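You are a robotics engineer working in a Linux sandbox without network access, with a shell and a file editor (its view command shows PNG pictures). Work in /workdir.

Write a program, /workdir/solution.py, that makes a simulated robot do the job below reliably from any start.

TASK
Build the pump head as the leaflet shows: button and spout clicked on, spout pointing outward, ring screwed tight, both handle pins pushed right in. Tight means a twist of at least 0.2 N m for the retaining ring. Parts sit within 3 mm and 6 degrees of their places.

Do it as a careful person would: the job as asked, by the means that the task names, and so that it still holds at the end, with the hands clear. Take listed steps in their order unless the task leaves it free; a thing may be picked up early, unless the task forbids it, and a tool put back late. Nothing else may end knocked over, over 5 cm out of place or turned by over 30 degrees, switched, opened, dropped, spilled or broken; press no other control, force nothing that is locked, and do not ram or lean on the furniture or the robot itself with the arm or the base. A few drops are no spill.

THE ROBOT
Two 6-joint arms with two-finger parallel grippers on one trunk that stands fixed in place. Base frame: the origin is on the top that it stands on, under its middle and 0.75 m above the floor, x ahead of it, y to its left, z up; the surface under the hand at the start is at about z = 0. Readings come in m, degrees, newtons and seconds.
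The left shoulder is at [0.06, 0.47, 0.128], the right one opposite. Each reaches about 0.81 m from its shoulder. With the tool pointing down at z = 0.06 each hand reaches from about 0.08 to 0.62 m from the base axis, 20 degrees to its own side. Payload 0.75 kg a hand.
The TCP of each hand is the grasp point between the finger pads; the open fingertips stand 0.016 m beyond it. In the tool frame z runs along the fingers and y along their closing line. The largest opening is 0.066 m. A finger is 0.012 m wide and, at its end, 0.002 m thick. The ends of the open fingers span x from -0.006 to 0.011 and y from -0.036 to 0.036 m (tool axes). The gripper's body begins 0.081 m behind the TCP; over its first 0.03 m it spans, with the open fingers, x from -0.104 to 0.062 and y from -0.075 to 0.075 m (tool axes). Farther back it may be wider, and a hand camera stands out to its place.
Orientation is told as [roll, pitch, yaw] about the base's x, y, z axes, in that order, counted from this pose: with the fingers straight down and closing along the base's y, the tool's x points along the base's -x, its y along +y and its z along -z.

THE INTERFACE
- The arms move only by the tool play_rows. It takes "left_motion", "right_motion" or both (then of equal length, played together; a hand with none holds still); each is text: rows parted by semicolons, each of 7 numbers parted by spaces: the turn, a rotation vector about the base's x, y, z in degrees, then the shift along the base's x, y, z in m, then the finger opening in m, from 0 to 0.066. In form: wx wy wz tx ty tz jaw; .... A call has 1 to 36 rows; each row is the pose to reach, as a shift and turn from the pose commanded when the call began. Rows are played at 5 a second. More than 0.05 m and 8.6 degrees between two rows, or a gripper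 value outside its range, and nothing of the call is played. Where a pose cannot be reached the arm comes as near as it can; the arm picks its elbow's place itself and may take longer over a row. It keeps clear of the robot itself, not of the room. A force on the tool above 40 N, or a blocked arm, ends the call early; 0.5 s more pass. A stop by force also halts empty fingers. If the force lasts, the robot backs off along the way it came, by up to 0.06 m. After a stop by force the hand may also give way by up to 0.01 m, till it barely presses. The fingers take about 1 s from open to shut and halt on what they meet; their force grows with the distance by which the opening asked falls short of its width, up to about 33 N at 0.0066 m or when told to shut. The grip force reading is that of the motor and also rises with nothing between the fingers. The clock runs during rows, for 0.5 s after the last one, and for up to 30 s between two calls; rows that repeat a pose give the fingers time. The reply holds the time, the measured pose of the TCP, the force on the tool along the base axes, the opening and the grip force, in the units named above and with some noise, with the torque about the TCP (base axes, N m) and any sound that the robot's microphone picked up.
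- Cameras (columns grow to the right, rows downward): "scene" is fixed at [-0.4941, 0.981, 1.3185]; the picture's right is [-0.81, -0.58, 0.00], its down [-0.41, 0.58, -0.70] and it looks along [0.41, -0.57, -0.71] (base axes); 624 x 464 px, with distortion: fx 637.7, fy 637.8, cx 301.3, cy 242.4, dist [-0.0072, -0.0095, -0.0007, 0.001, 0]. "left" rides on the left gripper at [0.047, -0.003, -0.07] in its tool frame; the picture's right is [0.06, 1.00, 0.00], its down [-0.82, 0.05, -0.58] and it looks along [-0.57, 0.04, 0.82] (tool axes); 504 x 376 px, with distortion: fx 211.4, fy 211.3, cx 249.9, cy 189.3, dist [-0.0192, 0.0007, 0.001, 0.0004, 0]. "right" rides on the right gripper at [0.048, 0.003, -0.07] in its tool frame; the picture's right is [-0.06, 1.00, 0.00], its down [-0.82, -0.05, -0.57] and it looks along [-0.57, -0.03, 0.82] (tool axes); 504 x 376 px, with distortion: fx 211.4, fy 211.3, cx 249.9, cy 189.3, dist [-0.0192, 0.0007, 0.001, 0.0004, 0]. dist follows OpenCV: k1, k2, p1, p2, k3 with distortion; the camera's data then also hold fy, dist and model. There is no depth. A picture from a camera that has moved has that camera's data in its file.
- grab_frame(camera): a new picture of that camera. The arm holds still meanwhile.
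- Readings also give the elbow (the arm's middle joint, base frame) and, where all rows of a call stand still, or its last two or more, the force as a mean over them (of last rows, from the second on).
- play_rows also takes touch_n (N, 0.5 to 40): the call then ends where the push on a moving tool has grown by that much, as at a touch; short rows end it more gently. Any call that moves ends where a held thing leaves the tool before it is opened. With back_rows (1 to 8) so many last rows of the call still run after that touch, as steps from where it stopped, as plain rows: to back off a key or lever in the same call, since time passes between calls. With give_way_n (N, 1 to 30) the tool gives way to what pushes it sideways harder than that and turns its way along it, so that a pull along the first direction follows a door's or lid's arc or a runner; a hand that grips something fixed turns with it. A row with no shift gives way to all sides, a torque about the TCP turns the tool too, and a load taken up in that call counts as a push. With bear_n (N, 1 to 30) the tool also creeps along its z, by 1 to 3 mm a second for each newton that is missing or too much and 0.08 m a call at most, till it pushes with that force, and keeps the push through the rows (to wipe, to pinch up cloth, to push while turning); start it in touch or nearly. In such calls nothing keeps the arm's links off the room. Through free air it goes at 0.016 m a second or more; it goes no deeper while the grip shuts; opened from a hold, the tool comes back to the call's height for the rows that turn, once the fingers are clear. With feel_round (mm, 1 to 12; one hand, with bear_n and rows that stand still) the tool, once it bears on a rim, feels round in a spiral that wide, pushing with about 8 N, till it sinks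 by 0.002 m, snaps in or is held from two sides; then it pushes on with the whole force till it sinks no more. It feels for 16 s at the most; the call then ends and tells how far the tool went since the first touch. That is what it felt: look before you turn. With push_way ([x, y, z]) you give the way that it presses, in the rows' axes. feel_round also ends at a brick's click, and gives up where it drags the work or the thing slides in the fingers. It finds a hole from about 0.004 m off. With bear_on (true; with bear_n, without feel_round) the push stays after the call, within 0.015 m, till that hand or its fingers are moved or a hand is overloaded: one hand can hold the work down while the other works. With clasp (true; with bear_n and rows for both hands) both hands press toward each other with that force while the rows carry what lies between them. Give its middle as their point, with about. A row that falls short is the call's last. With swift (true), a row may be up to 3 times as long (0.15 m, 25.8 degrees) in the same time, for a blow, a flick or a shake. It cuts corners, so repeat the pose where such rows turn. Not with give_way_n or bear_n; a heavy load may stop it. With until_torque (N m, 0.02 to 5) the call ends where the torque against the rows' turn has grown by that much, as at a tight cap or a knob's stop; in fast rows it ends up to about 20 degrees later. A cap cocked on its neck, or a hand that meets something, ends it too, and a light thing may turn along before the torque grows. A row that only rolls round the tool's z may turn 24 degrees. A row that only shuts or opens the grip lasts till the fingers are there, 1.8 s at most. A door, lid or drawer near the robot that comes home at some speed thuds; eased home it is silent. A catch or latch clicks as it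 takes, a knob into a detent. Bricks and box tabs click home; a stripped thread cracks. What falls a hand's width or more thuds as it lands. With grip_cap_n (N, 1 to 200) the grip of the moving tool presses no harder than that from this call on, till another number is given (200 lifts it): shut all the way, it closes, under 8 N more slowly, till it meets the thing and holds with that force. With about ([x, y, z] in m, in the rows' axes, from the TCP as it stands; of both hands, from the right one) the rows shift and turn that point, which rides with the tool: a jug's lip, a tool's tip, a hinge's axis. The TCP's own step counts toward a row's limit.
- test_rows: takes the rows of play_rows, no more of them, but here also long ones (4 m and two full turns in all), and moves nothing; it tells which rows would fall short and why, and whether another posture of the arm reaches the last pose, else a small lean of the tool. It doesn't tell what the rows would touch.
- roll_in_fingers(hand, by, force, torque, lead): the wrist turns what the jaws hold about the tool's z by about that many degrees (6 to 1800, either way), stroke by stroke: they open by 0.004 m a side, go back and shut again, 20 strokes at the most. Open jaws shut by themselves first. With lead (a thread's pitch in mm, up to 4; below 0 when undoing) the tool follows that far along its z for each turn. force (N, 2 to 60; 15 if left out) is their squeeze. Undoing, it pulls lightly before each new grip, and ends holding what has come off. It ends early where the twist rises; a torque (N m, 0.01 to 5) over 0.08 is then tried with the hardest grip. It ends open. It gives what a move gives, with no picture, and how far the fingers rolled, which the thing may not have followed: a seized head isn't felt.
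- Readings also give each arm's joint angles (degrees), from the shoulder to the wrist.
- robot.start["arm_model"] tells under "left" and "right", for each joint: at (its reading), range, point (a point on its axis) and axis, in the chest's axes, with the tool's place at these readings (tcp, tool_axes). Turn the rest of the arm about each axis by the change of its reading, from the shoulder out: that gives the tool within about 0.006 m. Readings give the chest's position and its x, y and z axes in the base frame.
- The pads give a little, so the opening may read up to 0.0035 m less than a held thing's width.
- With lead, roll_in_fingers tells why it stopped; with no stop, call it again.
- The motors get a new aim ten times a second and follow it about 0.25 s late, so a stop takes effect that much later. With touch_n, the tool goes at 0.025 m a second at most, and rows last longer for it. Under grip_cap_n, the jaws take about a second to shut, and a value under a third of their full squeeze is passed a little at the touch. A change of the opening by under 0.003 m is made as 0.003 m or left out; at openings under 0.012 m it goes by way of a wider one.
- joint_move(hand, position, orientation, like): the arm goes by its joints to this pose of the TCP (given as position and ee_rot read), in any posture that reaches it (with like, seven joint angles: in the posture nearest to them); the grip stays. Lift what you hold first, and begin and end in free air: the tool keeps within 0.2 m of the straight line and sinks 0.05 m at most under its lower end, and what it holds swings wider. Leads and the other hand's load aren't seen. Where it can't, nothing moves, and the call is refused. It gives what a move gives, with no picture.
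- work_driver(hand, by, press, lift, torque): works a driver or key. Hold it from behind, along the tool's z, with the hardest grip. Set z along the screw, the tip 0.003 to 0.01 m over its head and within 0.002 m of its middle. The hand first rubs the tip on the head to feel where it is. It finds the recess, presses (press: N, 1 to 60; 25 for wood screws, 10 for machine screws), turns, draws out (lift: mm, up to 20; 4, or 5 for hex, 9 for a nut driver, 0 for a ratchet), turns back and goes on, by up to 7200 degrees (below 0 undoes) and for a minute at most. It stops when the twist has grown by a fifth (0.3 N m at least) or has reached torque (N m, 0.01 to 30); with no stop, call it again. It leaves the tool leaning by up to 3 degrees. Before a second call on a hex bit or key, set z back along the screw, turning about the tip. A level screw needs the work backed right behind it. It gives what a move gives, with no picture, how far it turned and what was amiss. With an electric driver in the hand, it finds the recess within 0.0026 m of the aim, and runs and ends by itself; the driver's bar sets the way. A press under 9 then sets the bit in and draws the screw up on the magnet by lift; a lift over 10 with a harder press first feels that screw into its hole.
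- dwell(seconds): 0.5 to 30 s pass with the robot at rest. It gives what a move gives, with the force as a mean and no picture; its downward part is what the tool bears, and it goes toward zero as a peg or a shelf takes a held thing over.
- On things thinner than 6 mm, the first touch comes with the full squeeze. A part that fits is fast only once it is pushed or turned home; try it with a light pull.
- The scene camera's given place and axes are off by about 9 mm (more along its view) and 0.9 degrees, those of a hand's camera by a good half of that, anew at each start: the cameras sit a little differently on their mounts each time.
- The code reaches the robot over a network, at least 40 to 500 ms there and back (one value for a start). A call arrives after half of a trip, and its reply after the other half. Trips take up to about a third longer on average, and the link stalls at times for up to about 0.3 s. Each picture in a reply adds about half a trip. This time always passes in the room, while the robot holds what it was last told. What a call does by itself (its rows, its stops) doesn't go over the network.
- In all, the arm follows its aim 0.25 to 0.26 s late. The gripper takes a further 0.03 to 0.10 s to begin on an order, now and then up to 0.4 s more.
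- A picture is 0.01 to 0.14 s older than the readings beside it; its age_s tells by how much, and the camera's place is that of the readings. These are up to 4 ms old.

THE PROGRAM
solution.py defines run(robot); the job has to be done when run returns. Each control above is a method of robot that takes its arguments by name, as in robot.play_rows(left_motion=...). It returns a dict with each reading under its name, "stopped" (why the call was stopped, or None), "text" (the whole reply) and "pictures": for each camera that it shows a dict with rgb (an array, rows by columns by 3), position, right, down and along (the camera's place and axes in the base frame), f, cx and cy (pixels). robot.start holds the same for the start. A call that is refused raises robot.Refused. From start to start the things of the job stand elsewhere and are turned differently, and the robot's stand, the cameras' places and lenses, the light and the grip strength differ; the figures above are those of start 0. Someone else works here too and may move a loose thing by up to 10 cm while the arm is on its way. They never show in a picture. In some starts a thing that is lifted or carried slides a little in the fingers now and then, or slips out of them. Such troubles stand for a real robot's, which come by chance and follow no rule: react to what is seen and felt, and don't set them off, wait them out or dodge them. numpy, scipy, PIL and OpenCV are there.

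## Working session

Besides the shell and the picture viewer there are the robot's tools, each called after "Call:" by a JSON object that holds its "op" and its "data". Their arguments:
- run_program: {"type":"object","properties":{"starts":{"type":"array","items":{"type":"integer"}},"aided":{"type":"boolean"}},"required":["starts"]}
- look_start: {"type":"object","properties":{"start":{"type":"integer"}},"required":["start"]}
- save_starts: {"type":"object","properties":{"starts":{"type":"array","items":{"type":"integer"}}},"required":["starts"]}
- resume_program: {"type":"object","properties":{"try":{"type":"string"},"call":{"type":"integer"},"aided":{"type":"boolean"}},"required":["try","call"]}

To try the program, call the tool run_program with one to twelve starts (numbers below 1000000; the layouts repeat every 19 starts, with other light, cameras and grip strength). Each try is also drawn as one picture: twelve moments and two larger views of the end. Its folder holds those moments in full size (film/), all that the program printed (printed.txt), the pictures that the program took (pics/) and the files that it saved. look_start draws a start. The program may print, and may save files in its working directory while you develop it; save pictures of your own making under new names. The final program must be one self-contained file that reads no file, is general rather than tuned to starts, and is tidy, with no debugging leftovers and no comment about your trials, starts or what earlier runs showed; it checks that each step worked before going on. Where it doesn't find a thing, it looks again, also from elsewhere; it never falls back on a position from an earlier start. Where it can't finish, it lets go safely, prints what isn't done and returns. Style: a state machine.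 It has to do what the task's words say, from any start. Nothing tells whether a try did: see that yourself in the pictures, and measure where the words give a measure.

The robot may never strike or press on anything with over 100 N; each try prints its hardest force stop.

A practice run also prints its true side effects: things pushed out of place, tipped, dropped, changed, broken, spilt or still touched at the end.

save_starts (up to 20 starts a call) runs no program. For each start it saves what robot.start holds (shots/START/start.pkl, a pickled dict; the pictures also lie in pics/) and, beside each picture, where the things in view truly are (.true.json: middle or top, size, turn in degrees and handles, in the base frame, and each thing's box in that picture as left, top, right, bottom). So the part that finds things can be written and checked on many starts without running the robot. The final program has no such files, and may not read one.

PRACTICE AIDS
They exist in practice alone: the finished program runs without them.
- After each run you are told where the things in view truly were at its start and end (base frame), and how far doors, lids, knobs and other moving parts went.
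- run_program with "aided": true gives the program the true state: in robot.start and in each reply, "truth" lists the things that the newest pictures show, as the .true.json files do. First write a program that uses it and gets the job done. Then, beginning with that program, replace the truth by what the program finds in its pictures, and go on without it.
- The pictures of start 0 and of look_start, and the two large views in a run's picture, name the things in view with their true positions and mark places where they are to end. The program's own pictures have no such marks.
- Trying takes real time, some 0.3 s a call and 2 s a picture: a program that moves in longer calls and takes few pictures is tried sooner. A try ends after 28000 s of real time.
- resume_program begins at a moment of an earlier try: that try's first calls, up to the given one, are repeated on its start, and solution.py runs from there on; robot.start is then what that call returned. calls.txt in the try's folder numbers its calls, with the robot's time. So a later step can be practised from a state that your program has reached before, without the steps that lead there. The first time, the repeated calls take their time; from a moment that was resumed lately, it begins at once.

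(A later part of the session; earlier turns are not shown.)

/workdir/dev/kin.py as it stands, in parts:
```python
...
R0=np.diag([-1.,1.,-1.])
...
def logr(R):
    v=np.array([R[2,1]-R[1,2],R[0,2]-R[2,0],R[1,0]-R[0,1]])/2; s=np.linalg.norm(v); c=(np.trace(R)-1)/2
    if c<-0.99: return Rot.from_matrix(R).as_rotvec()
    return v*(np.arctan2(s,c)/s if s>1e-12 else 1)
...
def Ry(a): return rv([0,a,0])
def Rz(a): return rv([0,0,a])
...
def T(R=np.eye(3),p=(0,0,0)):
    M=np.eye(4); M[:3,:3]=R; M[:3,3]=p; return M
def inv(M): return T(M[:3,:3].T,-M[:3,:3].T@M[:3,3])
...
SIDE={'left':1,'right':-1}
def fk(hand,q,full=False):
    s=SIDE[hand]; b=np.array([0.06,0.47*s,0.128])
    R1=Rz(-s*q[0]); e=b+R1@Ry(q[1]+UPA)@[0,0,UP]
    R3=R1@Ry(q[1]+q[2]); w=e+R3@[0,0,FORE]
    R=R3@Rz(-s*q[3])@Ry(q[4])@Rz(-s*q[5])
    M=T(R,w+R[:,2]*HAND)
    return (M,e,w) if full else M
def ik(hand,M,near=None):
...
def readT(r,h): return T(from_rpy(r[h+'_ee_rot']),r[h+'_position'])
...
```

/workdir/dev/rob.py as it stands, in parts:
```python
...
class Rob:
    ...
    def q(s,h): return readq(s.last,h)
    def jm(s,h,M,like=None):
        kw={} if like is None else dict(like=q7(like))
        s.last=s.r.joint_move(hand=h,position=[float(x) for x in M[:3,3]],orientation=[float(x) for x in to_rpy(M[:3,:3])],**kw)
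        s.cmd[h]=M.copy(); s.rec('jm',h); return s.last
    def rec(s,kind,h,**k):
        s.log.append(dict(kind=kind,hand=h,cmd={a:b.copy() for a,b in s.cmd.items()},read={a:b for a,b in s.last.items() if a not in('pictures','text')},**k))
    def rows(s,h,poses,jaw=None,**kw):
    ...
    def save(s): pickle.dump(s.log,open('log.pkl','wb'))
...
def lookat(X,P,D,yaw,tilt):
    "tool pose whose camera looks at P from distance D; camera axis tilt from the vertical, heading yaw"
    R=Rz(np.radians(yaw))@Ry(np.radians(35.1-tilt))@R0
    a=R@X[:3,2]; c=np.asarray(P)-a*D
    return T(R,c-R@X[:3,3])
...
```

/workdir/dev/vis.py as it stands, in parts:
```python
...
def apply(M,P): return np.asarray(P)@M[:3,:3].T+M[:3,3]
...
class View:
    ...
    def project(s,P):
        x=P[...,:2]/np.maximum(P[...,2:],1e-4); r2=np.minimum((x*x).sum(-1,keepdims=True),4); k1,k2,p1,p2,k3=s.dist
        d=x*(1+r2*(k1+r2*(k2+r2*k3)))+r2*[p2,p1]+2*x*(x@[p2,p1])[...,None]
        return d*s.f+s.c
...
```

View /workdir/v/a.png

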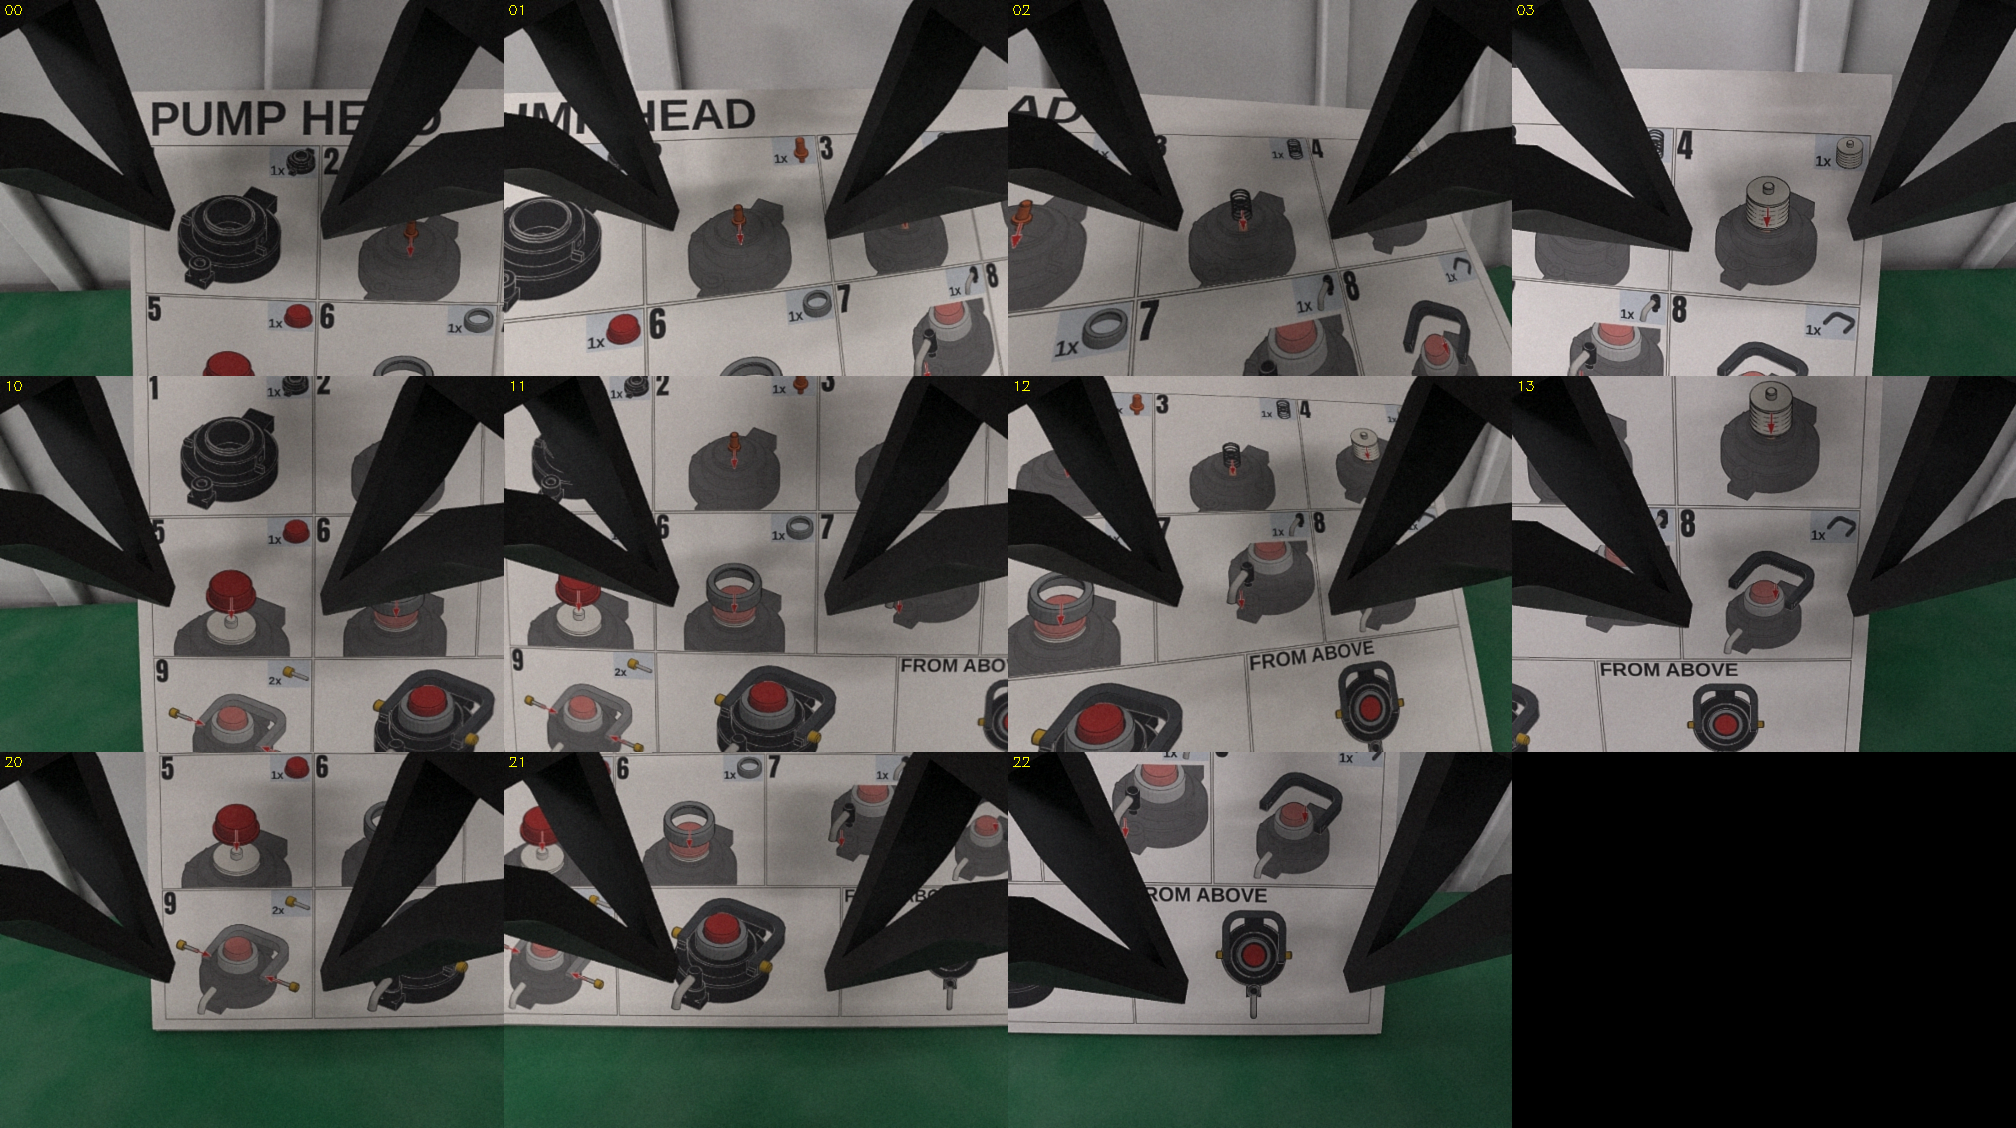

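View /workdir/v/b.png

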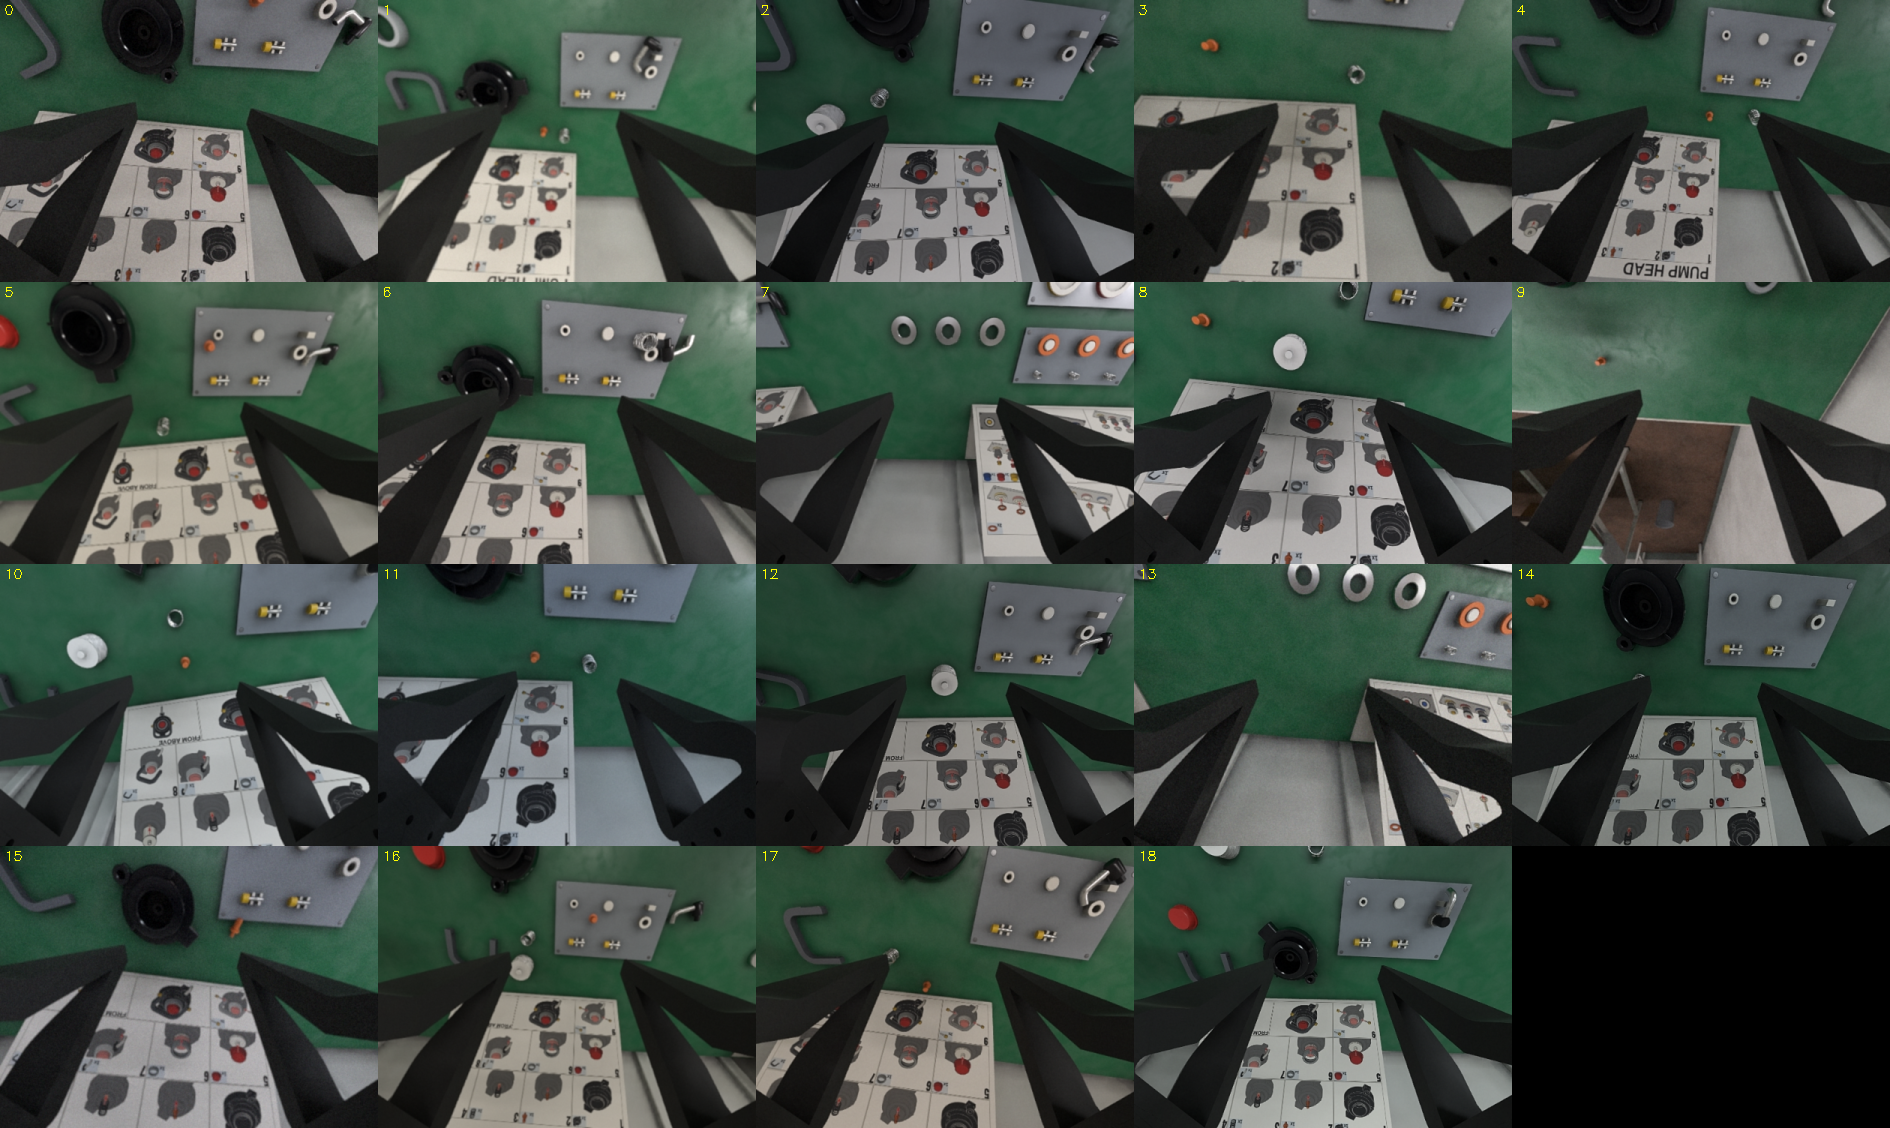

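```bash
cd /workdir/dev; cat > cover.py <<'EOF'
import sys; sys.path.insert(0,'/workdir/dev')
from rob import *; from hand import *; from mont import *
import itertools
d=pickle.load(open('/workdir/shots/0/start.pkl','rb'))
xs=np.arange(-0.03,0.53,0.01); ys=np.arange(-0.58,0.58,0.01); G=np.stack(np.meshgrid(xs,ys),-1); G=np.dstack([G,np.full(G.shape[:2],0.01)]).reshape(-1,3)
h='left'; v=View(d['pictures'][h]); X=inv(readT(d,h))@v.read
mask=np.zeros((v.h,v.w),np.uint8)
for s,sg in FINGERS:
    uv=v.project(apply(inv(X)@T(p=[0,sg*0.033,0]),s.V)); 
    for f in s.F: cv2.fillConvexPoly(mask,uv[f].round().astype(np.int32),1)
mask=cv2.dilate(mask,np.ones((15,15),np.uint8))
def pose(h,a,r,z,turn,lean):
    s=SIDE[h]; az=-s*np.radians(a)
    return T(Rz(az)@Ry(-np.radians(lean))@Rz(s*np.radians(turn))@R0,np.array([0.06,0.47*s,z])+r*np.array([np.cos(az),np.sin(az),0]))
def cover(M):
    P=apply(inv(M@X),G); uv=v.project(P); ok=(P[:,2]>0.05)&(uv>15).all(1)&(uv<[v.w-15,v.h-15]).all(1)
    i=np.clip(uv.round().astype(int),0,[v.w-1,v.h-1]); ok&=mask[i[:,1],i[:,0]]==0
    return ok*np.clip((0.55-np.linalg.norm(P,axis=1))/0.15,0,1)
if __name__=='__main__':
    C=[]
    for a,r,z,turn,lean in itertools.product(range(-10,91,10),(0.2,0.28,0.36,0.44),(0.2,0.24),(-120,-90,-60,-30,0,30,60,90,120),(-10,0,15)):
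        M=pose(h,a,r,z,turn,lean); q=ik(h,M)
        if q is None or M[0,3]>0.40 or M[0,3]<0.14 or M[1,3]<0.04 or q[4]>np.radians(115): continue
        C.append(((a,r,z,turn,lean),cover(M)))
    A=np.array([c for _,c in C]); mir=lambda c:c.reshape(-1,len(ys),len(xs))[:,::-1].reshape(len(c),-1)
    A=A+mir(A); want=(np.hypot(G[:,0]-0.06,abs(G[:,1])-0.47)>0.15)&(np.hypot(G[:,0],G[:,1])>0.07)&(G[:,0]>0)&(G[:,0]<0.5)&(abs(G[:,1])<0.53)
    util=lambda S:((1-np.exp(-1.2*S))*want).sum(-1)
    N=7; sel=[]
    for it in range(N*5):
        if len(sel)==N: sel.pop(0)
        S=A[sel].sum(0) if sel else 0; sel.append(int(util(A+S).argmax()))
    S=A[sel].sum(0); print([C[i][0] for i in sel],[(S[want]>k).mean() for k in (0.5,1.5,2.5)])
    for i in sel: print(C[i][0],pose(h,*C[i][0])[:3,3].round(2),np.degrees(ik(h,pose(h,*C[i][0]))).round())
    cv2.imwrite('/workdir/v/a.png',cv2.resize(cv2.applyColorMap((S.reshape(len(ys),-1).T[::-1,::-1]*40).clip(0,255).astype(np.uint8),cv2.COLORMAP_JET),None,fx=8,fy=8,interpolation=0))
EOF
python3 cover.py
```

```text
[(40, 0.28, 0.24, 0, -10), (70, 0.44, 0.24, -30, -10), (0, 0.2, 0.2, -120, 15), (70, 0.44, 0.24, 30, -10), (20, 0.2, 0.24, -30, -10), (30, 0.28, 0.24, -30, -10), (10, 0.2, 0.2, -120, 15)] [np.float64(0.9997743173098623), np.float64(0.9995486346197247), np.float64(0.9645678176483864)]
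(40, 0.28, 0.24, 0, -10) [0.27 0.29 0.24] [ 40.  -8.  98.   0. 101.  -0.]
(70, 0.44, 0.24, -30, -10) [0.21 0.06 0.24] [ 70.  25.  53.   0. 112. -30.]
(0, 0.2, 0.2, -120, 15) [0.26 0.47 0.2 ] [  -0.  -41.  131.   -0.   75. -120.]
(70, 0.44, 0.24, 30, -10) [0.21 0.06 0.24] [ 70.  25.  53.   0. 112.  30.]
(20, 0.2, 0.24, -30, -10) [0.25 0.4  0.24] [ 20. -24. 112.   0. 102. -30.]
(30, 0.28, 0.24, -30, -10) [0.3  0.33 0.24] [ 30.  -8.  98.   0. 101. -30.]
(10, 0.2, 0.2, -120, 15) [0.26 0.44 0.2 ] [  10.  -41.  131.    0.   75. -120.]
```

```bash
cd /workdir; cat >> dev/rob.py <<'EOF'
def polar(h,a,r,z,turn=0,lean=0):
    s=SIDE[h]; az=-s*np.radians(a)
    return T(Rz(az)@Ry(-np.radians(lean))@Rz(s*np.radians(turn))@R0,np.array([0.06,0.47*s,z])+r*np.array([np.cos(az),np.sin(az),0]))
def jgo(b,h,M,swift=True,hold=1):
    q0=ik(h,b.cmd[h],b.q(h)); q1=ik(h,M,q0); k=1.8 if swift else 1
    for n in range(1,80):
        P=[fk(h,q0+(q1-q0)*i/n) for i in range(n+1)]
        if all(np.linalg.norm(A[:3,3]-B[:3,3])<0.045*k and np.linalg.norm(logr(A[:3,:3].T@B[:3,:3]))<np.radians(8.3)*k for A,B in zip(P,P[1:])): break
    P=P[1:]+[M]*hold
    for i in range(0,len(P),36): r=b.rows(h,P[i:i+36],**(dict(swift=True) if swift else {}))
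    if r['stopped']: print(h,r['stopped'])
    b.log[-1]['q0']=q0; b.log[-1]['q1']=q1
    return r
EOF
cat > solution.py <<'EOF'
import sys,time; sys.path.insert(0,'/workdir/dev')
from rob import *
SURVEY=[(0,.22,.2,-120,15),(15,.2,.24,-30,-10),(40,.28,.24,0,-10),(70,.44,.24,-30,-10),(65,.42,.22,50,0),(40,.36,.22,-70,10),(25,.25,.2,100,15)]
def run(robot):
    t0=time.time(); b=Rob(robot); known={}
    def note():
        for t in b.log[-1].get('truth') or []: known[t['name']]=np.array(t['centre'])
    def shot(h,name):
        p=robot.grab_frame(camera=h); b.rec('pic',h,pic=p['pictures'][h],name=name,truth=p.get('truth')); note()
    for h in SIDE: b.log.append(dict(kind='pic',hand=h,name='start',pic=robot.start['pictures'][h],read={a:v for a,v in robot.start.items() if a not in('pictures','text')},truth=robot.start['truth'])); note()
    park=lambda h:polar(h,5,0.24,0.24)
    for h in SIDE: b.jm(h,park(h),ik(h,park(h)))
    for h in SIDE:
        for k,s in enumerate(SURVEY): jgo(b,h,polar(h,*s)); shot(h,f'survey{k}')
        jgo(b,h,park(h))
    for h in SIDE:
        s=SIDE[h]; base=np.array([0.06,0.47*s,0])
        for name,specs in (('pump housing',((0,25,.2),(70,20,.18),(-70,20,.18),(0,50,.2),(140,15,.18))),('handle pin',((0,20,.17),(-60,35,.15))),('pouring spout',((0,25,.15),(70,30,.15))),('pump button',((0,25,.14),(-50,50,.16))),('air valve',((30,35,.14),)),('pump spring',((-30,35,.14),))):
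            if name not in known: continue
            P=known[name]; az=np.degrees(np.arctan2(*(P-base)[1::-1]))
            if name!='pump housing' and P[1]*s<0: continue
            for k,(turn,tilt,D) in enumerate(specs):
                M=lookat(b.X[h],P,D,az+turn*s,tilt); M[2,3]=max(M[2,3]+0.008,0.09)
                for back in range(8):
                    U=M.copy(); U[2,3]=0.17; q=ik(h,U); q2=ik(h,M)
                    if q is not None and q2 is not None and q[2]>np.radians(25) and q2[2]>np.radians(25): break
                    M[:3,3]-=0.02*np.array([np.cos(np.radians(az)),np.sin(np.radians(az)),0])
                else: continue
                if M[0,3]>0.43 or np.hypot(*M[:2,3])<0.17 or q[2]>np.radians(140): continue
                try:
                    jgo(b,h,U,hold=0); jgo(b,h,M,False); shot(h,f'{name}{k}'); jgo(b,h,U,hold=0)
                except robot.Refused as e: print(name,k,str(e)[:100])
        jgo(b,h,park(h))
    b.save(); print('real',round(time.time()-t0),'sim',b.last['clock'],'pics',sum(e['kind']=='pic' for e in b.log))
EOF
```

```text
(no output)
```

Call:
{"op": "run_program", "data": {"starts": [0,1,2,3,4,5,6,7,8,9,10,11], "aided": true}}

```text
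start 0: the program ran to its end; ended at 135 s after 102 calls; force stops 0; side effects: none; picture: runs/009_start0/film.png
truly, at the start (base frame, m): pump housing middle [0.306, 0.055, 0.027], turned 120.0 degrees; air valve middle [0.263, 0.2, 0.025], turned -98.0 degrees; pump spring middle [0.101, -0.021, 0.017], turned 37.0 degrees; pump bellows middle [0.163, -0.34, 0.023], turned 129.0 degrees; carrying handle middle [0.314, -0.136, 0.008], turned 21.0 degrees; handle pin middle [0.316, 0.246, 0.016], turned 93.0 degrees; handle pin middle [0.316, 0.171, 0.016], turned 93.0 degrees; pump button middle [0.065, -0.188, 0.009], turned 158.0 degrees; retaining ring middle [0.267, -0.351, 0.01], turned 32.0 degrees; pouring spout middle [0.282, 0.349, 0.012], turned 70.0 degrees; leaflet middle [0.558, 0.028, 0.133], turned -95.0 degrees
truly, at the end (base frame, m): pump housing middle [0.306, 0.055, 0.027], turned 120.0 degrees; air valve middle [0.263, 0.2, 0.025], turned -98.0 degrees; pump spring middle [0.101, -0.021, 0.017], turned 37.0 degrees; pump bellows middle [0.163, -0.34, 0.023], turned 129.0 degrees; carrying handle middle [0.314, -0.136, 0.008], turned 21.0 degrees; handle pin middle [0.316, 0.246, 0.016], turned 93.0 degrees; handle pin middle [0.316, 0.171, 0.016], turned 93.0 degrees; pump button middle [0.065, -0.188, 0.009], turned 158.0 degrees; retaining ring middle [0.267, -0.351, 0.01], turned 32.0 degrees; pouring spout middle [0.332, 0.397, 0.007], turned -112.0 degrees; bezel ring middle [0.319, 0.59, 0.006], turned -90.0 degrees; push button middle [0.224, 0.636, 0.008], turned -90.0 degrees; bezel ring middle [0.319, 0.675, 0.006], turned -90.0 degrees; leaflet middle [0.558, 0.028, 0.133], turned -95.0 degrees
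real 114 sim 135.3 pics 33

start 1: the program ran to its end; ended at 140 s after 102 calls; force stops 0; side effects: none; picture: runs/009_start1/film.png
truly, at the start (base frame, m): pump housing middle [0.363, 0.033, 0.027], turned 8.0 degrees; air valve middle [0.46, 0.136, 0.017], turned 148.0 degrees; pump spring middle [0.472, 0.187, 0.017], turned -45.0 degrees; pump bellows middle [0.179, -0.298, 0.023], turned -104.0 degrees; carrying handle middle [0.375, -0.138, 0.008], turned 86.0 degrees; handle pin middle [0.366, 0.296, 0.016], turned 93.0 degrees; handle pin middle [0.366, 0.221, 0.016], turned 93.0 degrees; pump button middle [0.155, -0.181, 0.009], turned -115.0 degrees; retaining ring middle [0.258, -0.139, 0.01], turned -103.0 degrees; pouring spout middle [0.291, 0.333, 0.015], turned -24.0 degrees; leaflet middle [0.624, 0.007, 0.133], turned -93.0 degrees
truly, at the end (base frame, m): pump housing middle [0.363, 0.033, 0.027], turned 8.0 degrees; air valve middle [0.46, 0.136, 0.017], turned 148.0 degrees; pump spring middle [0.472, 0.187, 0.017], turned -45.0 degrees; pump bellows middle [0.179, -0.298, 0.023], turned -104.0 degrees; carrying handle middle [0.375, -0.138, 0.008], turned 86.0 degrees; handle pin middle [0.366, 0.296, 0.016], turned 93.0 degrees; handle pin middle [0.366, 0.221, 0.016], turned 93.0 degrees; pump button middle [0.155, -0.181, 0.009], turned -115.0 degrees; retaining ring middle [0.258, -0.139, 0.01], turned -103.0 degrees; pouring spout middle [0.291, 0.333, 0.015], turned -24.0 degrees
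real 115 sim 139.6 pics 33

start 2: the program ran to its end; ended at 114 s after 102 calls; force stops 0; side effects: none; picture: runs/009_start2/film.png
truly, at the start (base frame, m): pump housing middle [0.272, 0.025, 0.027], turned 107.0 degrees; air valve middle [0.453, -0.009, 0.017], turned 157.0 degrees; pump spring middle [0.405, -0.001, 0.017], turned -123.0 degrees; pump bellows middle [0.451, -0.103, 0.023], turned -85.0 degrees; carrying handle middle [0.326, -0.176, 0.008], turned -87.0 degrees; handle pin middle [0.366, 0.246, 0.016], turned 93.0 degrees; handle pin middle [0.366, 0.171, 0.016], turned 93.0 degrees; pump button middle [0.125, -0.08, 0.009], turned 162.0 degrees; retaining ring middle [0.301, -0.355, 0.01], turned 133.0 degrees; pouring spout middle [0.316, 0.365, 0.007], turned -5.0 degrees; leaflet middle [0.611, 0.04, 0.133], turned -90.0 degrees
truly, at the end (base frame, m): pump housing middle [0.272, 0.025, 0.027], turned 107.0 degrees; air valve middle [0.453, -0.009, 0.017], turned 157.0 degrees; pump spring middle [0.405, -0.001, 0.017], turned -123.0 degrees; pump bellows middle [0.451, -0.103, 0.023], turned -85.0 degrees; carrying handle middle [0.326, -0.176, 0.008], turned -87.0 degrees; handle pin middle [0.366, 0.246, 0.016], turned 93.0 degrees; handle pin middle [0.366, 0.171, 0.016], turned 93.0 degrees; pump button middle [0.125, -0.08, 0.009], turned 162.0 degrees; retaining ring middle [0.301, -0.355, 0.01], turned 133.0 degrees; pouring spout middle [0.316, 0.365, 0.007], turned -5.0 degrees; bezel ring middle [0.369, 0.59, 0.006], turned -90.0 degrees; bezel ring middle [0.369, 0.675, 0.006], turned -90.0 degrees
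real 105 sim 114.2 pics 33

start 3: the program ran to its end; ended at 125 s after 82 calls; force stops 0; side effects: none; picture: runs/009_start3/film.png
truly, at the start (base frame, m): pump housing middle [0.169, 0.063, 0.027], turned 122.0 degrees; air valve middle [0.341, 0.024, 0.017], turned -144.0 degrees; pump spring middle [0.37, 0.257, 0.017], turned -140.0 degrees; pump bellows middle [0.254, -0.103, 0.023], turned 100.0 degrees; carrying handle middle [0.379, -0.249, 0.008], turned -139.0 degrees; handle pin middle [0.266, 0.296, 0.016], turned 93.0 degrees; handle pin middle [0.266, 0.221, 0.016], turned 93.0 degrees; pump button middle [0.091, -0.08, 0.009], turned -75.0 degrees; retaining ring middle [0.122, -0.277, 0.01], turned 13.0 degrees; pouring spout middle [0.224, 0.348, 0.024], turned -101.0 degrees; leaflet middle [0.527, 0.06, 0.133], turned -89.0 degrees
truly, at the end (base frame, m): pump housing middle [0.169, 0.063, 0.027], turned 122.0 degrees; air valve middle [0.341, 0.024, 0.017], turned -144.0 degrees; pump spring middle [0.37, 0.257, 0.017], turned -140.0 degrees; pump bellows middle [0.254, -0.103, 0.023], turned 100.0 degrees; carrying handle middle [0.379, -0.249, 0.008], turned -139.0 degrees; handle pin middle [0.266, 0.296, 0.016], turned 93.0 degrees; handle pin middle [0.266, 0.221, 0.016], turned 93.0 degrees; pump button middle [0.091, -0.08, 0.009], turned -75.0 degrees; retaining ring middle [0.122, -0.277, 0.01], turned 13.0 degrees; pouring spout middle [0.224, 0.348, 0.024], turned -101.0 degrees; bezel ring middle [0.269, 0.64, 0.006], turned -90.0 degrees; push button middle [0.174, 0.686, 0.008], turned -90.0 degrees; bezel ring middle [0.269, 0.725, 0.006], turned -90.0 degrees
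real 101 sim 125.2 pics 28

start 4: the program ran to its end; ended at 140 s after 106 calls; force stops 0; side effects: none; picture: runs/009_start4/film.png
truly, at the start (base frame, m): pump housing middle [0.251, 0.019, 0.027], turned -162.0 degrees; air valve middle [0.448, 0.151, 0.017], turned 93.0 degrees; pump spring middle [0.443, 0.255, 0.017], turned -100.0 degrees; pump bellows middle [0.189, -0.279, 0.023], turned 105.0 degrees; carrying handle middle [0.376, -0.186, 0.008], turned 180.0 degrees; handle pin middle [0.366, 0.246, 0.016], turned 93.0 degrees; handle pin middle [0.366, 0.171, 0.016], turned 93.0 degrees; pump button middle [0.148, -0.152, 0.009], turned 45.0 degrees; retaining ring middle [0.289, -0.298, 0.01], turned 61.0 degrees; pouring spout middle [0.224, 0.321, 0.007], turned 3.0 degrees; leaflet middle [0.607, -0.027, 0.133], turned -93.0 degrees
truly, at the end (base frame, m): pump housing middle [0.251, 0.019, 0.027], turned -162.0 degrees; air valve middle [0.448, 0.151, 0.017], turned 93.0 degrees; pump spring middle [0.443, 0.255, 0.017], turned -100.0 degrees; pump bellows middle [0.189, -0.279, 0.023], turned 105.0 degrees; carrying handle middle [0.376, -0.186, 0.008], turned 180.0 degrees; handle pin middle [0.366, 0.246, 0.016], turned 93.0 degrees; handle pin middle [0.366, 0.171, 0.016], turned 93.0 degrees; pump button middle [0.148, -0.152, 0.009], turned 45.0 degrees; retaining ring middle [0.289, -0.298, 0.01], turned 61.0 degrees; pouring spout middle [0.224, 0.321, 0.007], turned 3.0 degrees; bezel ring middle [0.369, 0.59, 0.006], turned -90.0 degrees; push button middle [0.274, 0.636, 0.008], turned -90.0 degrees; bezel ring middle [0.369, 0.675, 0.006], turned -90.0 degrees
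real 118 sim 139.4 pics 34

start 5: the program ran to its end; ended at 109 s after 102 calls; force stops 0; side effects: none; picture: runs/009_start5/film.png
truly, at the start (base frame, m): pump housing middle [0.292, 0.025, 0.027], turned -88.0 degrees; air valve middle [0.31, 0.197, 0.025], turned 168.0 degrees; pump spring middle [0.461, 0.116, 0.017], turned -16.0 degrees; pump bellows middle [0.088, -0.059, 0.023], turned -172.0 degrees; carrying handle middle [0.437, -0.142, 0.008], turned -163.0 degrees; handle pin middle [0.366, 0.296, 0.016], turned 93.0 degrees; handle pin middle [0.366, 0.221, 0.016], turned 93.0 degrees; pump button middle [0.291, -0.125, 0.009], turned 19.0 degrees; retaining ring middle [0.286, -0.253, 0.01], turned -111.0 degrees; pouring spout middle [0.325, 0.393, 0.012], turned 41.0 degrees; leaflet middle [0.613, 0.156, 0.133], turned -85.0 degrees
truly, at the end (base frame, m): pump housing middle [0.292, 0.025, 0.027], turned -88.0 degrees; air valve middle [0.31, 0.197, 0.025], turned 168.0 degrees; pump spring middle [0.461, 0.116, 0.017], turned -16.0 degrees; pump bellows middle [0.088, -0.059, 0.023], turned -172.0 degrees; carrying handle middle [0.437, -0.142, 0.008], turned -163.0 degrees; handle pin middle [0.366, 0.296, 0.016], turned 93.0 degrees; handle pin middle [0.366, 0.221, 0.016], turned 93.0 degrees; pump button middle [0.291, -0.125, 0.009], turned 19.0 degrees; retaining ring middle [0.286, -0.253, 0.01], turned -111.0 degrees; pouring spout middle [0.325, 0.393, 0.012], turned 41.0 degrees; bezel ring middle [0.369, 0.725, 0.006], turned -90.0 degrees; leaflet middle [0.613, 0.156, 0.133], turned -85.0 degrees
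real 97 sim 109.0 pics 33

start 6: the program ran to its end; ended at 130 s after 102 calls; force stops 0; side effects: none; picture: runs/009_start6/film.png
truly, at the start (base frame, m): pump housing middle [0.376, 0.036, 0.027], turned -5.0 degrees; air valve middle [0.111, 0.112, 0.017], turned -156.0 degrees; pump spring middle [0.3, 0.281, 0.025], turned 97.0 degrees; pump bellows middle [0.164, 0.023, 0.023], turned 50.0 degrees; carrying handle middle [0.376, -0.203, 0.008], turned -15.0 degrees; handle pin middle [0.366, 0.246, 0.016], turned 93.0 degrees; handle pin middle [0.366, 0.171, 0.016], turned 93.0 degrees; pump button middle [0.129, -0.142, 0.009], turned -94.0 degrees; retaining ring middle [0.452, -0.372, 0.01], turned -126.0 degrees; pouring spout middle [0.302, 0.347, 0.012], turned 119.0 degrees; leaflet middle [0.605, 0.008, 0.133], turned -93.0 degrees
truly, at the end (base frame, m): pump housing middle [0.376, 0.036, 0.027], turned -5.0 degrees; air valve middle [0.111, 0.112, 0.017], turned -156.0 degrees; pump spring middle [0.3, 0.281, 0.025], turned 97.0 degrees; pump bellows middle [0.164, 0.023, 0.023], turned 50.0 degrees; carrying handle middle [0.376, -0.203, 0.008], turned -15.0 degrees; handle pin middle [0.366, 0.246, 0.016], turned 93.0 degrees; handle pin middle [0.366, 0.171, 0.016], turned 93.0 degrees; pump button middle [0.129, -0.142, 0.009], turned -94.0 degrees; retaining ring middle [0.452, -0.372, 0.01], turned -126.0 degrees; pouring spout middle [0.302, 0.347, 0.012], turned 119.0 degrees; bezel ring middle [0.369, 0.59, 0.006], turned -90.0 degrees; push button middle [0.274, 0.636, 0.008], turned -90.0 degrees; bezel ring middle [0.369, 0.675, 0.006], turned -90.0 degrees
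real 112 sim 129.5 pics 33

start 7: the program ran to its end; ended at 98 s after 82 calls; force stops 0; side effects: none; picture: runs/009_start7/film.png
truly, at the start (base frame, m): pump housing middle [0.102, -0.154, 0.027], turned 111.0 degrees; air valve middle [0.377, -0.177, 0.017], turned 158.0 degrees; pump spring middle [0.152, 0.081, 0.017], turned -98.0 degrees; pump bellows middle [0.308, -0.487, 0.023], turned -149.0 degrees; carrying handle middle [0.421, -0.294, 0.008], turned 85.0 degrees; handle pin middle [0.366, 0.046, 0.016], turned 93.0 degrees; handle pin middle [0.366, -0.029, 0.016], turned 93.0 degrees; pump button middle [0.303, -0.314, 0.009], turned 144.0 degrees; retaining ring middle [0.216, -0.47, 0.01], turned 77.0 degrees; pouring spout middle [0.328, 0.144, 0.012], turned 39.0 degrees; bezel ring middle [0.369, 0.475, 0.006], turned -90.0 degrees; bezel ring middle [0.369, 0.39, 0.006], turned -90.0 degrees; leaflet middle [0.623, 0.75, 0.133], turned -90.0 degrees
truly, at the end (base frame, m): pump housing middle [0.102, -0.154, 0.027], turned 111.0 degrees; air valve middle [0.377, -0.177, 0.017], turned 158.0 degrees; pump spring middle [0.152, 0.081, 0.017], turned -98.0 degrees; pump bellows middle [0.308, -0.487, 0.023], turned -149.0 degrees; carrying handle middle [0.421, -0.294, 0.008], turned 85.0 degrees; handle pin middle [0.366, 0.046, 0.016], turned 93.0 degrees; handle pin middle [0.366, -0.029, 0.016], turned 93.0 degrees; pump button middle [0.303, -0.314, 0.009], turned 144.0 degrees; retaining ring middle [0.216, -0.47, 0.01], turned 77.0 degrees; pouring spout middle [0.328, 0.144, 0.012], turned 39.0 degrees; bezel ring middle [0.369, 0.39, 0.006], turned -90.0 degrees
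real 83 sim 98.1 pics 28

start 8: the program ran to its end; ended at 108 s after 78 calls; force stops 0; side effects: none; picture: runs/009_start8/film.png
truly, at the start (base frame, m): pump housing middle [0.174, -0.013, 0.027], turned -75.0 degrees; air valve middle [0.321, -0.116, 0.017], turned -165.0 degrees; pump spring middle [0.267, 0.091, 0.017], turned -73.0 degrees; pump bellows middle [0.353, 0.015, 0.023], turned -76.0 degrees; carrying handle middle [0.363, -0.315, 0.008], turned 34.0 degrees; handle pin middle [0.266, 0.246, 0.016], turned 93.0 degrees; handle pin middle [0.266, 0.171, 0.016], turned 93.0 degrees; pump button middle [0.25, -0.155, 0.009], turned 173.0 degrees; retaining ring middle [0.209, -0.311, 0.01], turned 26.0 degrees; pouring spout middle [0.182, 0.279, 0.015], turned 151.0 degrees; leaflet middle [0.521, 0.03, 0.133], turned -92.0 degrees
truly, at the end (base frame, m): pump housing middle [0.174, -0.013, 0.027], turned -75.0 degrees; air valve middle [0.321, -0.116, 0.017], turned -165.0 degrees; pump spring middle [0.267, 0.091, 0.017], turned -73.0 degrees; pump bellows middle [0.353, 0.015, 0.023], turned -76.0 degrees; carrying handle middle [0.363, -0.315, 0.008], turned 34.0 degrees; handle pin middle [0.266, 0.246, 0.016], turned 93.0 degrees; handle pin middle [0.266, 0.171, 0.016], turned 93.0 degrees; pump button middle [0.25, -0.155, 0.009], turned 173.0 degrees; retaining ring middle [0.209, -0.311, 0.01], turned 26.0 degrees; pouring spout middle [0.182, 0.279, 0.015], turned 151.0 degrees
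real 88 sim 108.0 pics 27

start 9: the program ran to its end; ended at 118 s after 86 calls; force stops 0; side effects: none; picture: runs/009_start9/film.png
truly, at the start (base frame, m): pump housing middle [0.177, -0.059, 0.027], turned -173.0 degrees; air valve middle [0.357, -0.01, 0.017], turned 129.0 degrees; pump spring middle [0.131, 0.054, 0.017], turned -16.0 degrees; pump bellows middle [0.013, -0.114, 0.023], turned -140.0 degrees; carrying handle middle [0.081, 0.17, 0.008], turned -117.0 degrees; handle pin middle [0.084, -0.296, 0.016], turned -87.0 degrees; handle pin middle [0.084, -0.221, 0.016], turned -87.0 degrees; pump button middle [0.035, 0.29, 0.009], turned -173.0 degrees; retaining ring middle [0.183, 0.303, 0.01], turned 17.0 degrees; pouring spout middle [0.224, -0.313, 0.007], turned -91.0 degrees
truly, at the end (base frame, m): pump housing middle [0.177, -0.059, 0.027], turned -173.0 degrees; air valve middle [0.357, -0.01, 0.017], turned 129.0 degrees; pump spring middle [0.131, 0.054, 0.017], turned -16.0 degrees; pump bellows middle [0.013, -0.114, 0.023], turned -140.0 degrees; carrying handle middle [0.081, 0.17, 0.008], turned -117.0 degrees; handle pin middle [0.084, -0.296, 0.016], turned -87.0 degrees; handle pin middle [0.084, -0.221, 0.016], turned -87.0 degrees; pump button middle [0.035, 0.29, 0.009], turned -173.0 degrees; retaining ring middle [0.183, 0.303, 0.01], turned 17.0 degrees; pouring spout middle [0.224, -0.313, 0.007], turned -91.0 degrees; push button middle [0.176, -0.686, 0.008], turned 90.0 degrees
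real 96 sim 117.6 pics 29

start 10: the program ran to its end; ended at 103 s after 94 calls; force stops 0; side effects: none; picture: runs/009_start10/film.png
truly, at the start (base frame, m): pump housing middle [0.188, 0.054, 0.027], turned -115.0 degrees; air valve middle [0.386, 0.086, 0.017], turned -131.0 degrees; pump spring middle [0.315, 0.077, 0.017], turned 114.0 degrees; pump bellows middle [0.354, -0.077, 0.023], turned 27.0 degrees; carrying handle middle [0.446, -0.249, 0.008], turned -111.0 degrees; handle pin middle [0.316, 0.296, 0.016], turned 93.0 degrees; handle pin middle [0.316, 0.221, 0.016], turned 93.0 degrees; pump button middle [0.183, -0.138, 0.009], turned 160.0 degrees; retaining ring middle [0.262, -0.362, 0.01], turned 68.0 degrees; pouring spout middle [0.246, 0.35, 0.028], turned -90.0 degrees; leaflet middle [0.557, 0.164, 0.133], turned -84.0 degrees
truly, at the end (base frame, m): pump housing middle [0.188, 0.054, 0.027], turned -115.0 degrees; air valve middle [0.386, 0.086, 0.017], turned -131.0 degrees; pump spring middle [0.315, 0.077, 0.017], turned 114.0 degrees; pump bellows middle [0.354, -0.077, 0.023], turned 27.0 degrees; carrying handle middle [0.446, -0.249, 0.008], turned -111.0 degrees; handle pin middle [0.316, 0.296, 0.016], turned 93.0 degrees; pump button middle [0.183, -0.138, 0.009], turned 160.0 degrees; retaining ring middle [0.262, -0.362, 0.01], turned 68.0 degrees; pouring spout middle [0.246, 0.35, 0.028], turned -90.0 degrees; bezel ring middle [0.319, 0.64, 0.006], turned -90.0 degrees; push button middle [0.224, 0.686, 0.008], turned -90.0 degrees; bezel ring middle [0.319, 0.725, 0.006], turned -90.0 degrees; leaflet middle [0.557, 0.164, 0.133], turned -84.0 degrees
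real 96 sim 102.5 pics 31

start 11: the program ran to its end; ended at 118 s after 102 calls; force stops 0; side effects: none; picture: runs/009_start11/film.png
truly, at the start (base frame, m): pump housing middle [0.274, 0.076, 0.027], turned -8.0 degrees; air valve middle [0.414, 0.157, 0.017], turned 23.0 degrees; pump spring middle [0.423, 0.256, 0.017], turned 21.0 degrees; pump bellows middle [0.292, -0.104, 0.023], turned 163.0 degrees; carrying handle middle [0.371, -0.233, 0.008], turned 5.0 degrees; handle pin middle [0.316, 0.296, 0.016], turned 93.0 degrees; handle pin middle [0.316, 0.221, 0.016], turned 93.0 degrees; pump button middle [0.153, -0.019, 0.009], turned -3.0 degrees; retaining ring middle [0.111, -0.215, 0.01], turned -166.0 degrees; pouring spout middle [0.164, 0.327, 0.007], turned -130.0 degrees; leaflet middle [0.563, 0.018, 0.133], turned -90.0 degrees
truly, at the end (base frame, m): pump housing middle [0.274, 0.076, 0.027], turned -8.0 degrees; air valve middle [0.414, 0.157, 0.017], turned 23.0 degrees; pump spring middle [0.423, 0.256, 0.017], turned 21.0 degrees; pump bellows middle [0.292, -0.104, 0.023], turned 163.0 degrees; carrying handle middle [0.371, -0.233, 0.008], turned 5.0 degrees; handle pin middle [0.316, 0.296, 0.016], turned 93.0 degrees; handle pin middle [0.316, 0.221, 0.016], turned 93.0 degrees; pump button middle [0.153, -0.019, 0.009], turned -3.0 degrees; retaining ring middle [0.111, -0.215, 0.01], turned -166.0 degrees; pouring spout middle [0.164, 0.327, 0.007], turned -130.0 degrees; bezel ring middle [0.319, 0.64, 0.006], turned -90.0 degrees; push button middle [0.224, 0.686, 0.008], turned -90.0 degrees
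real 107 sim 117.9 pics 33
```

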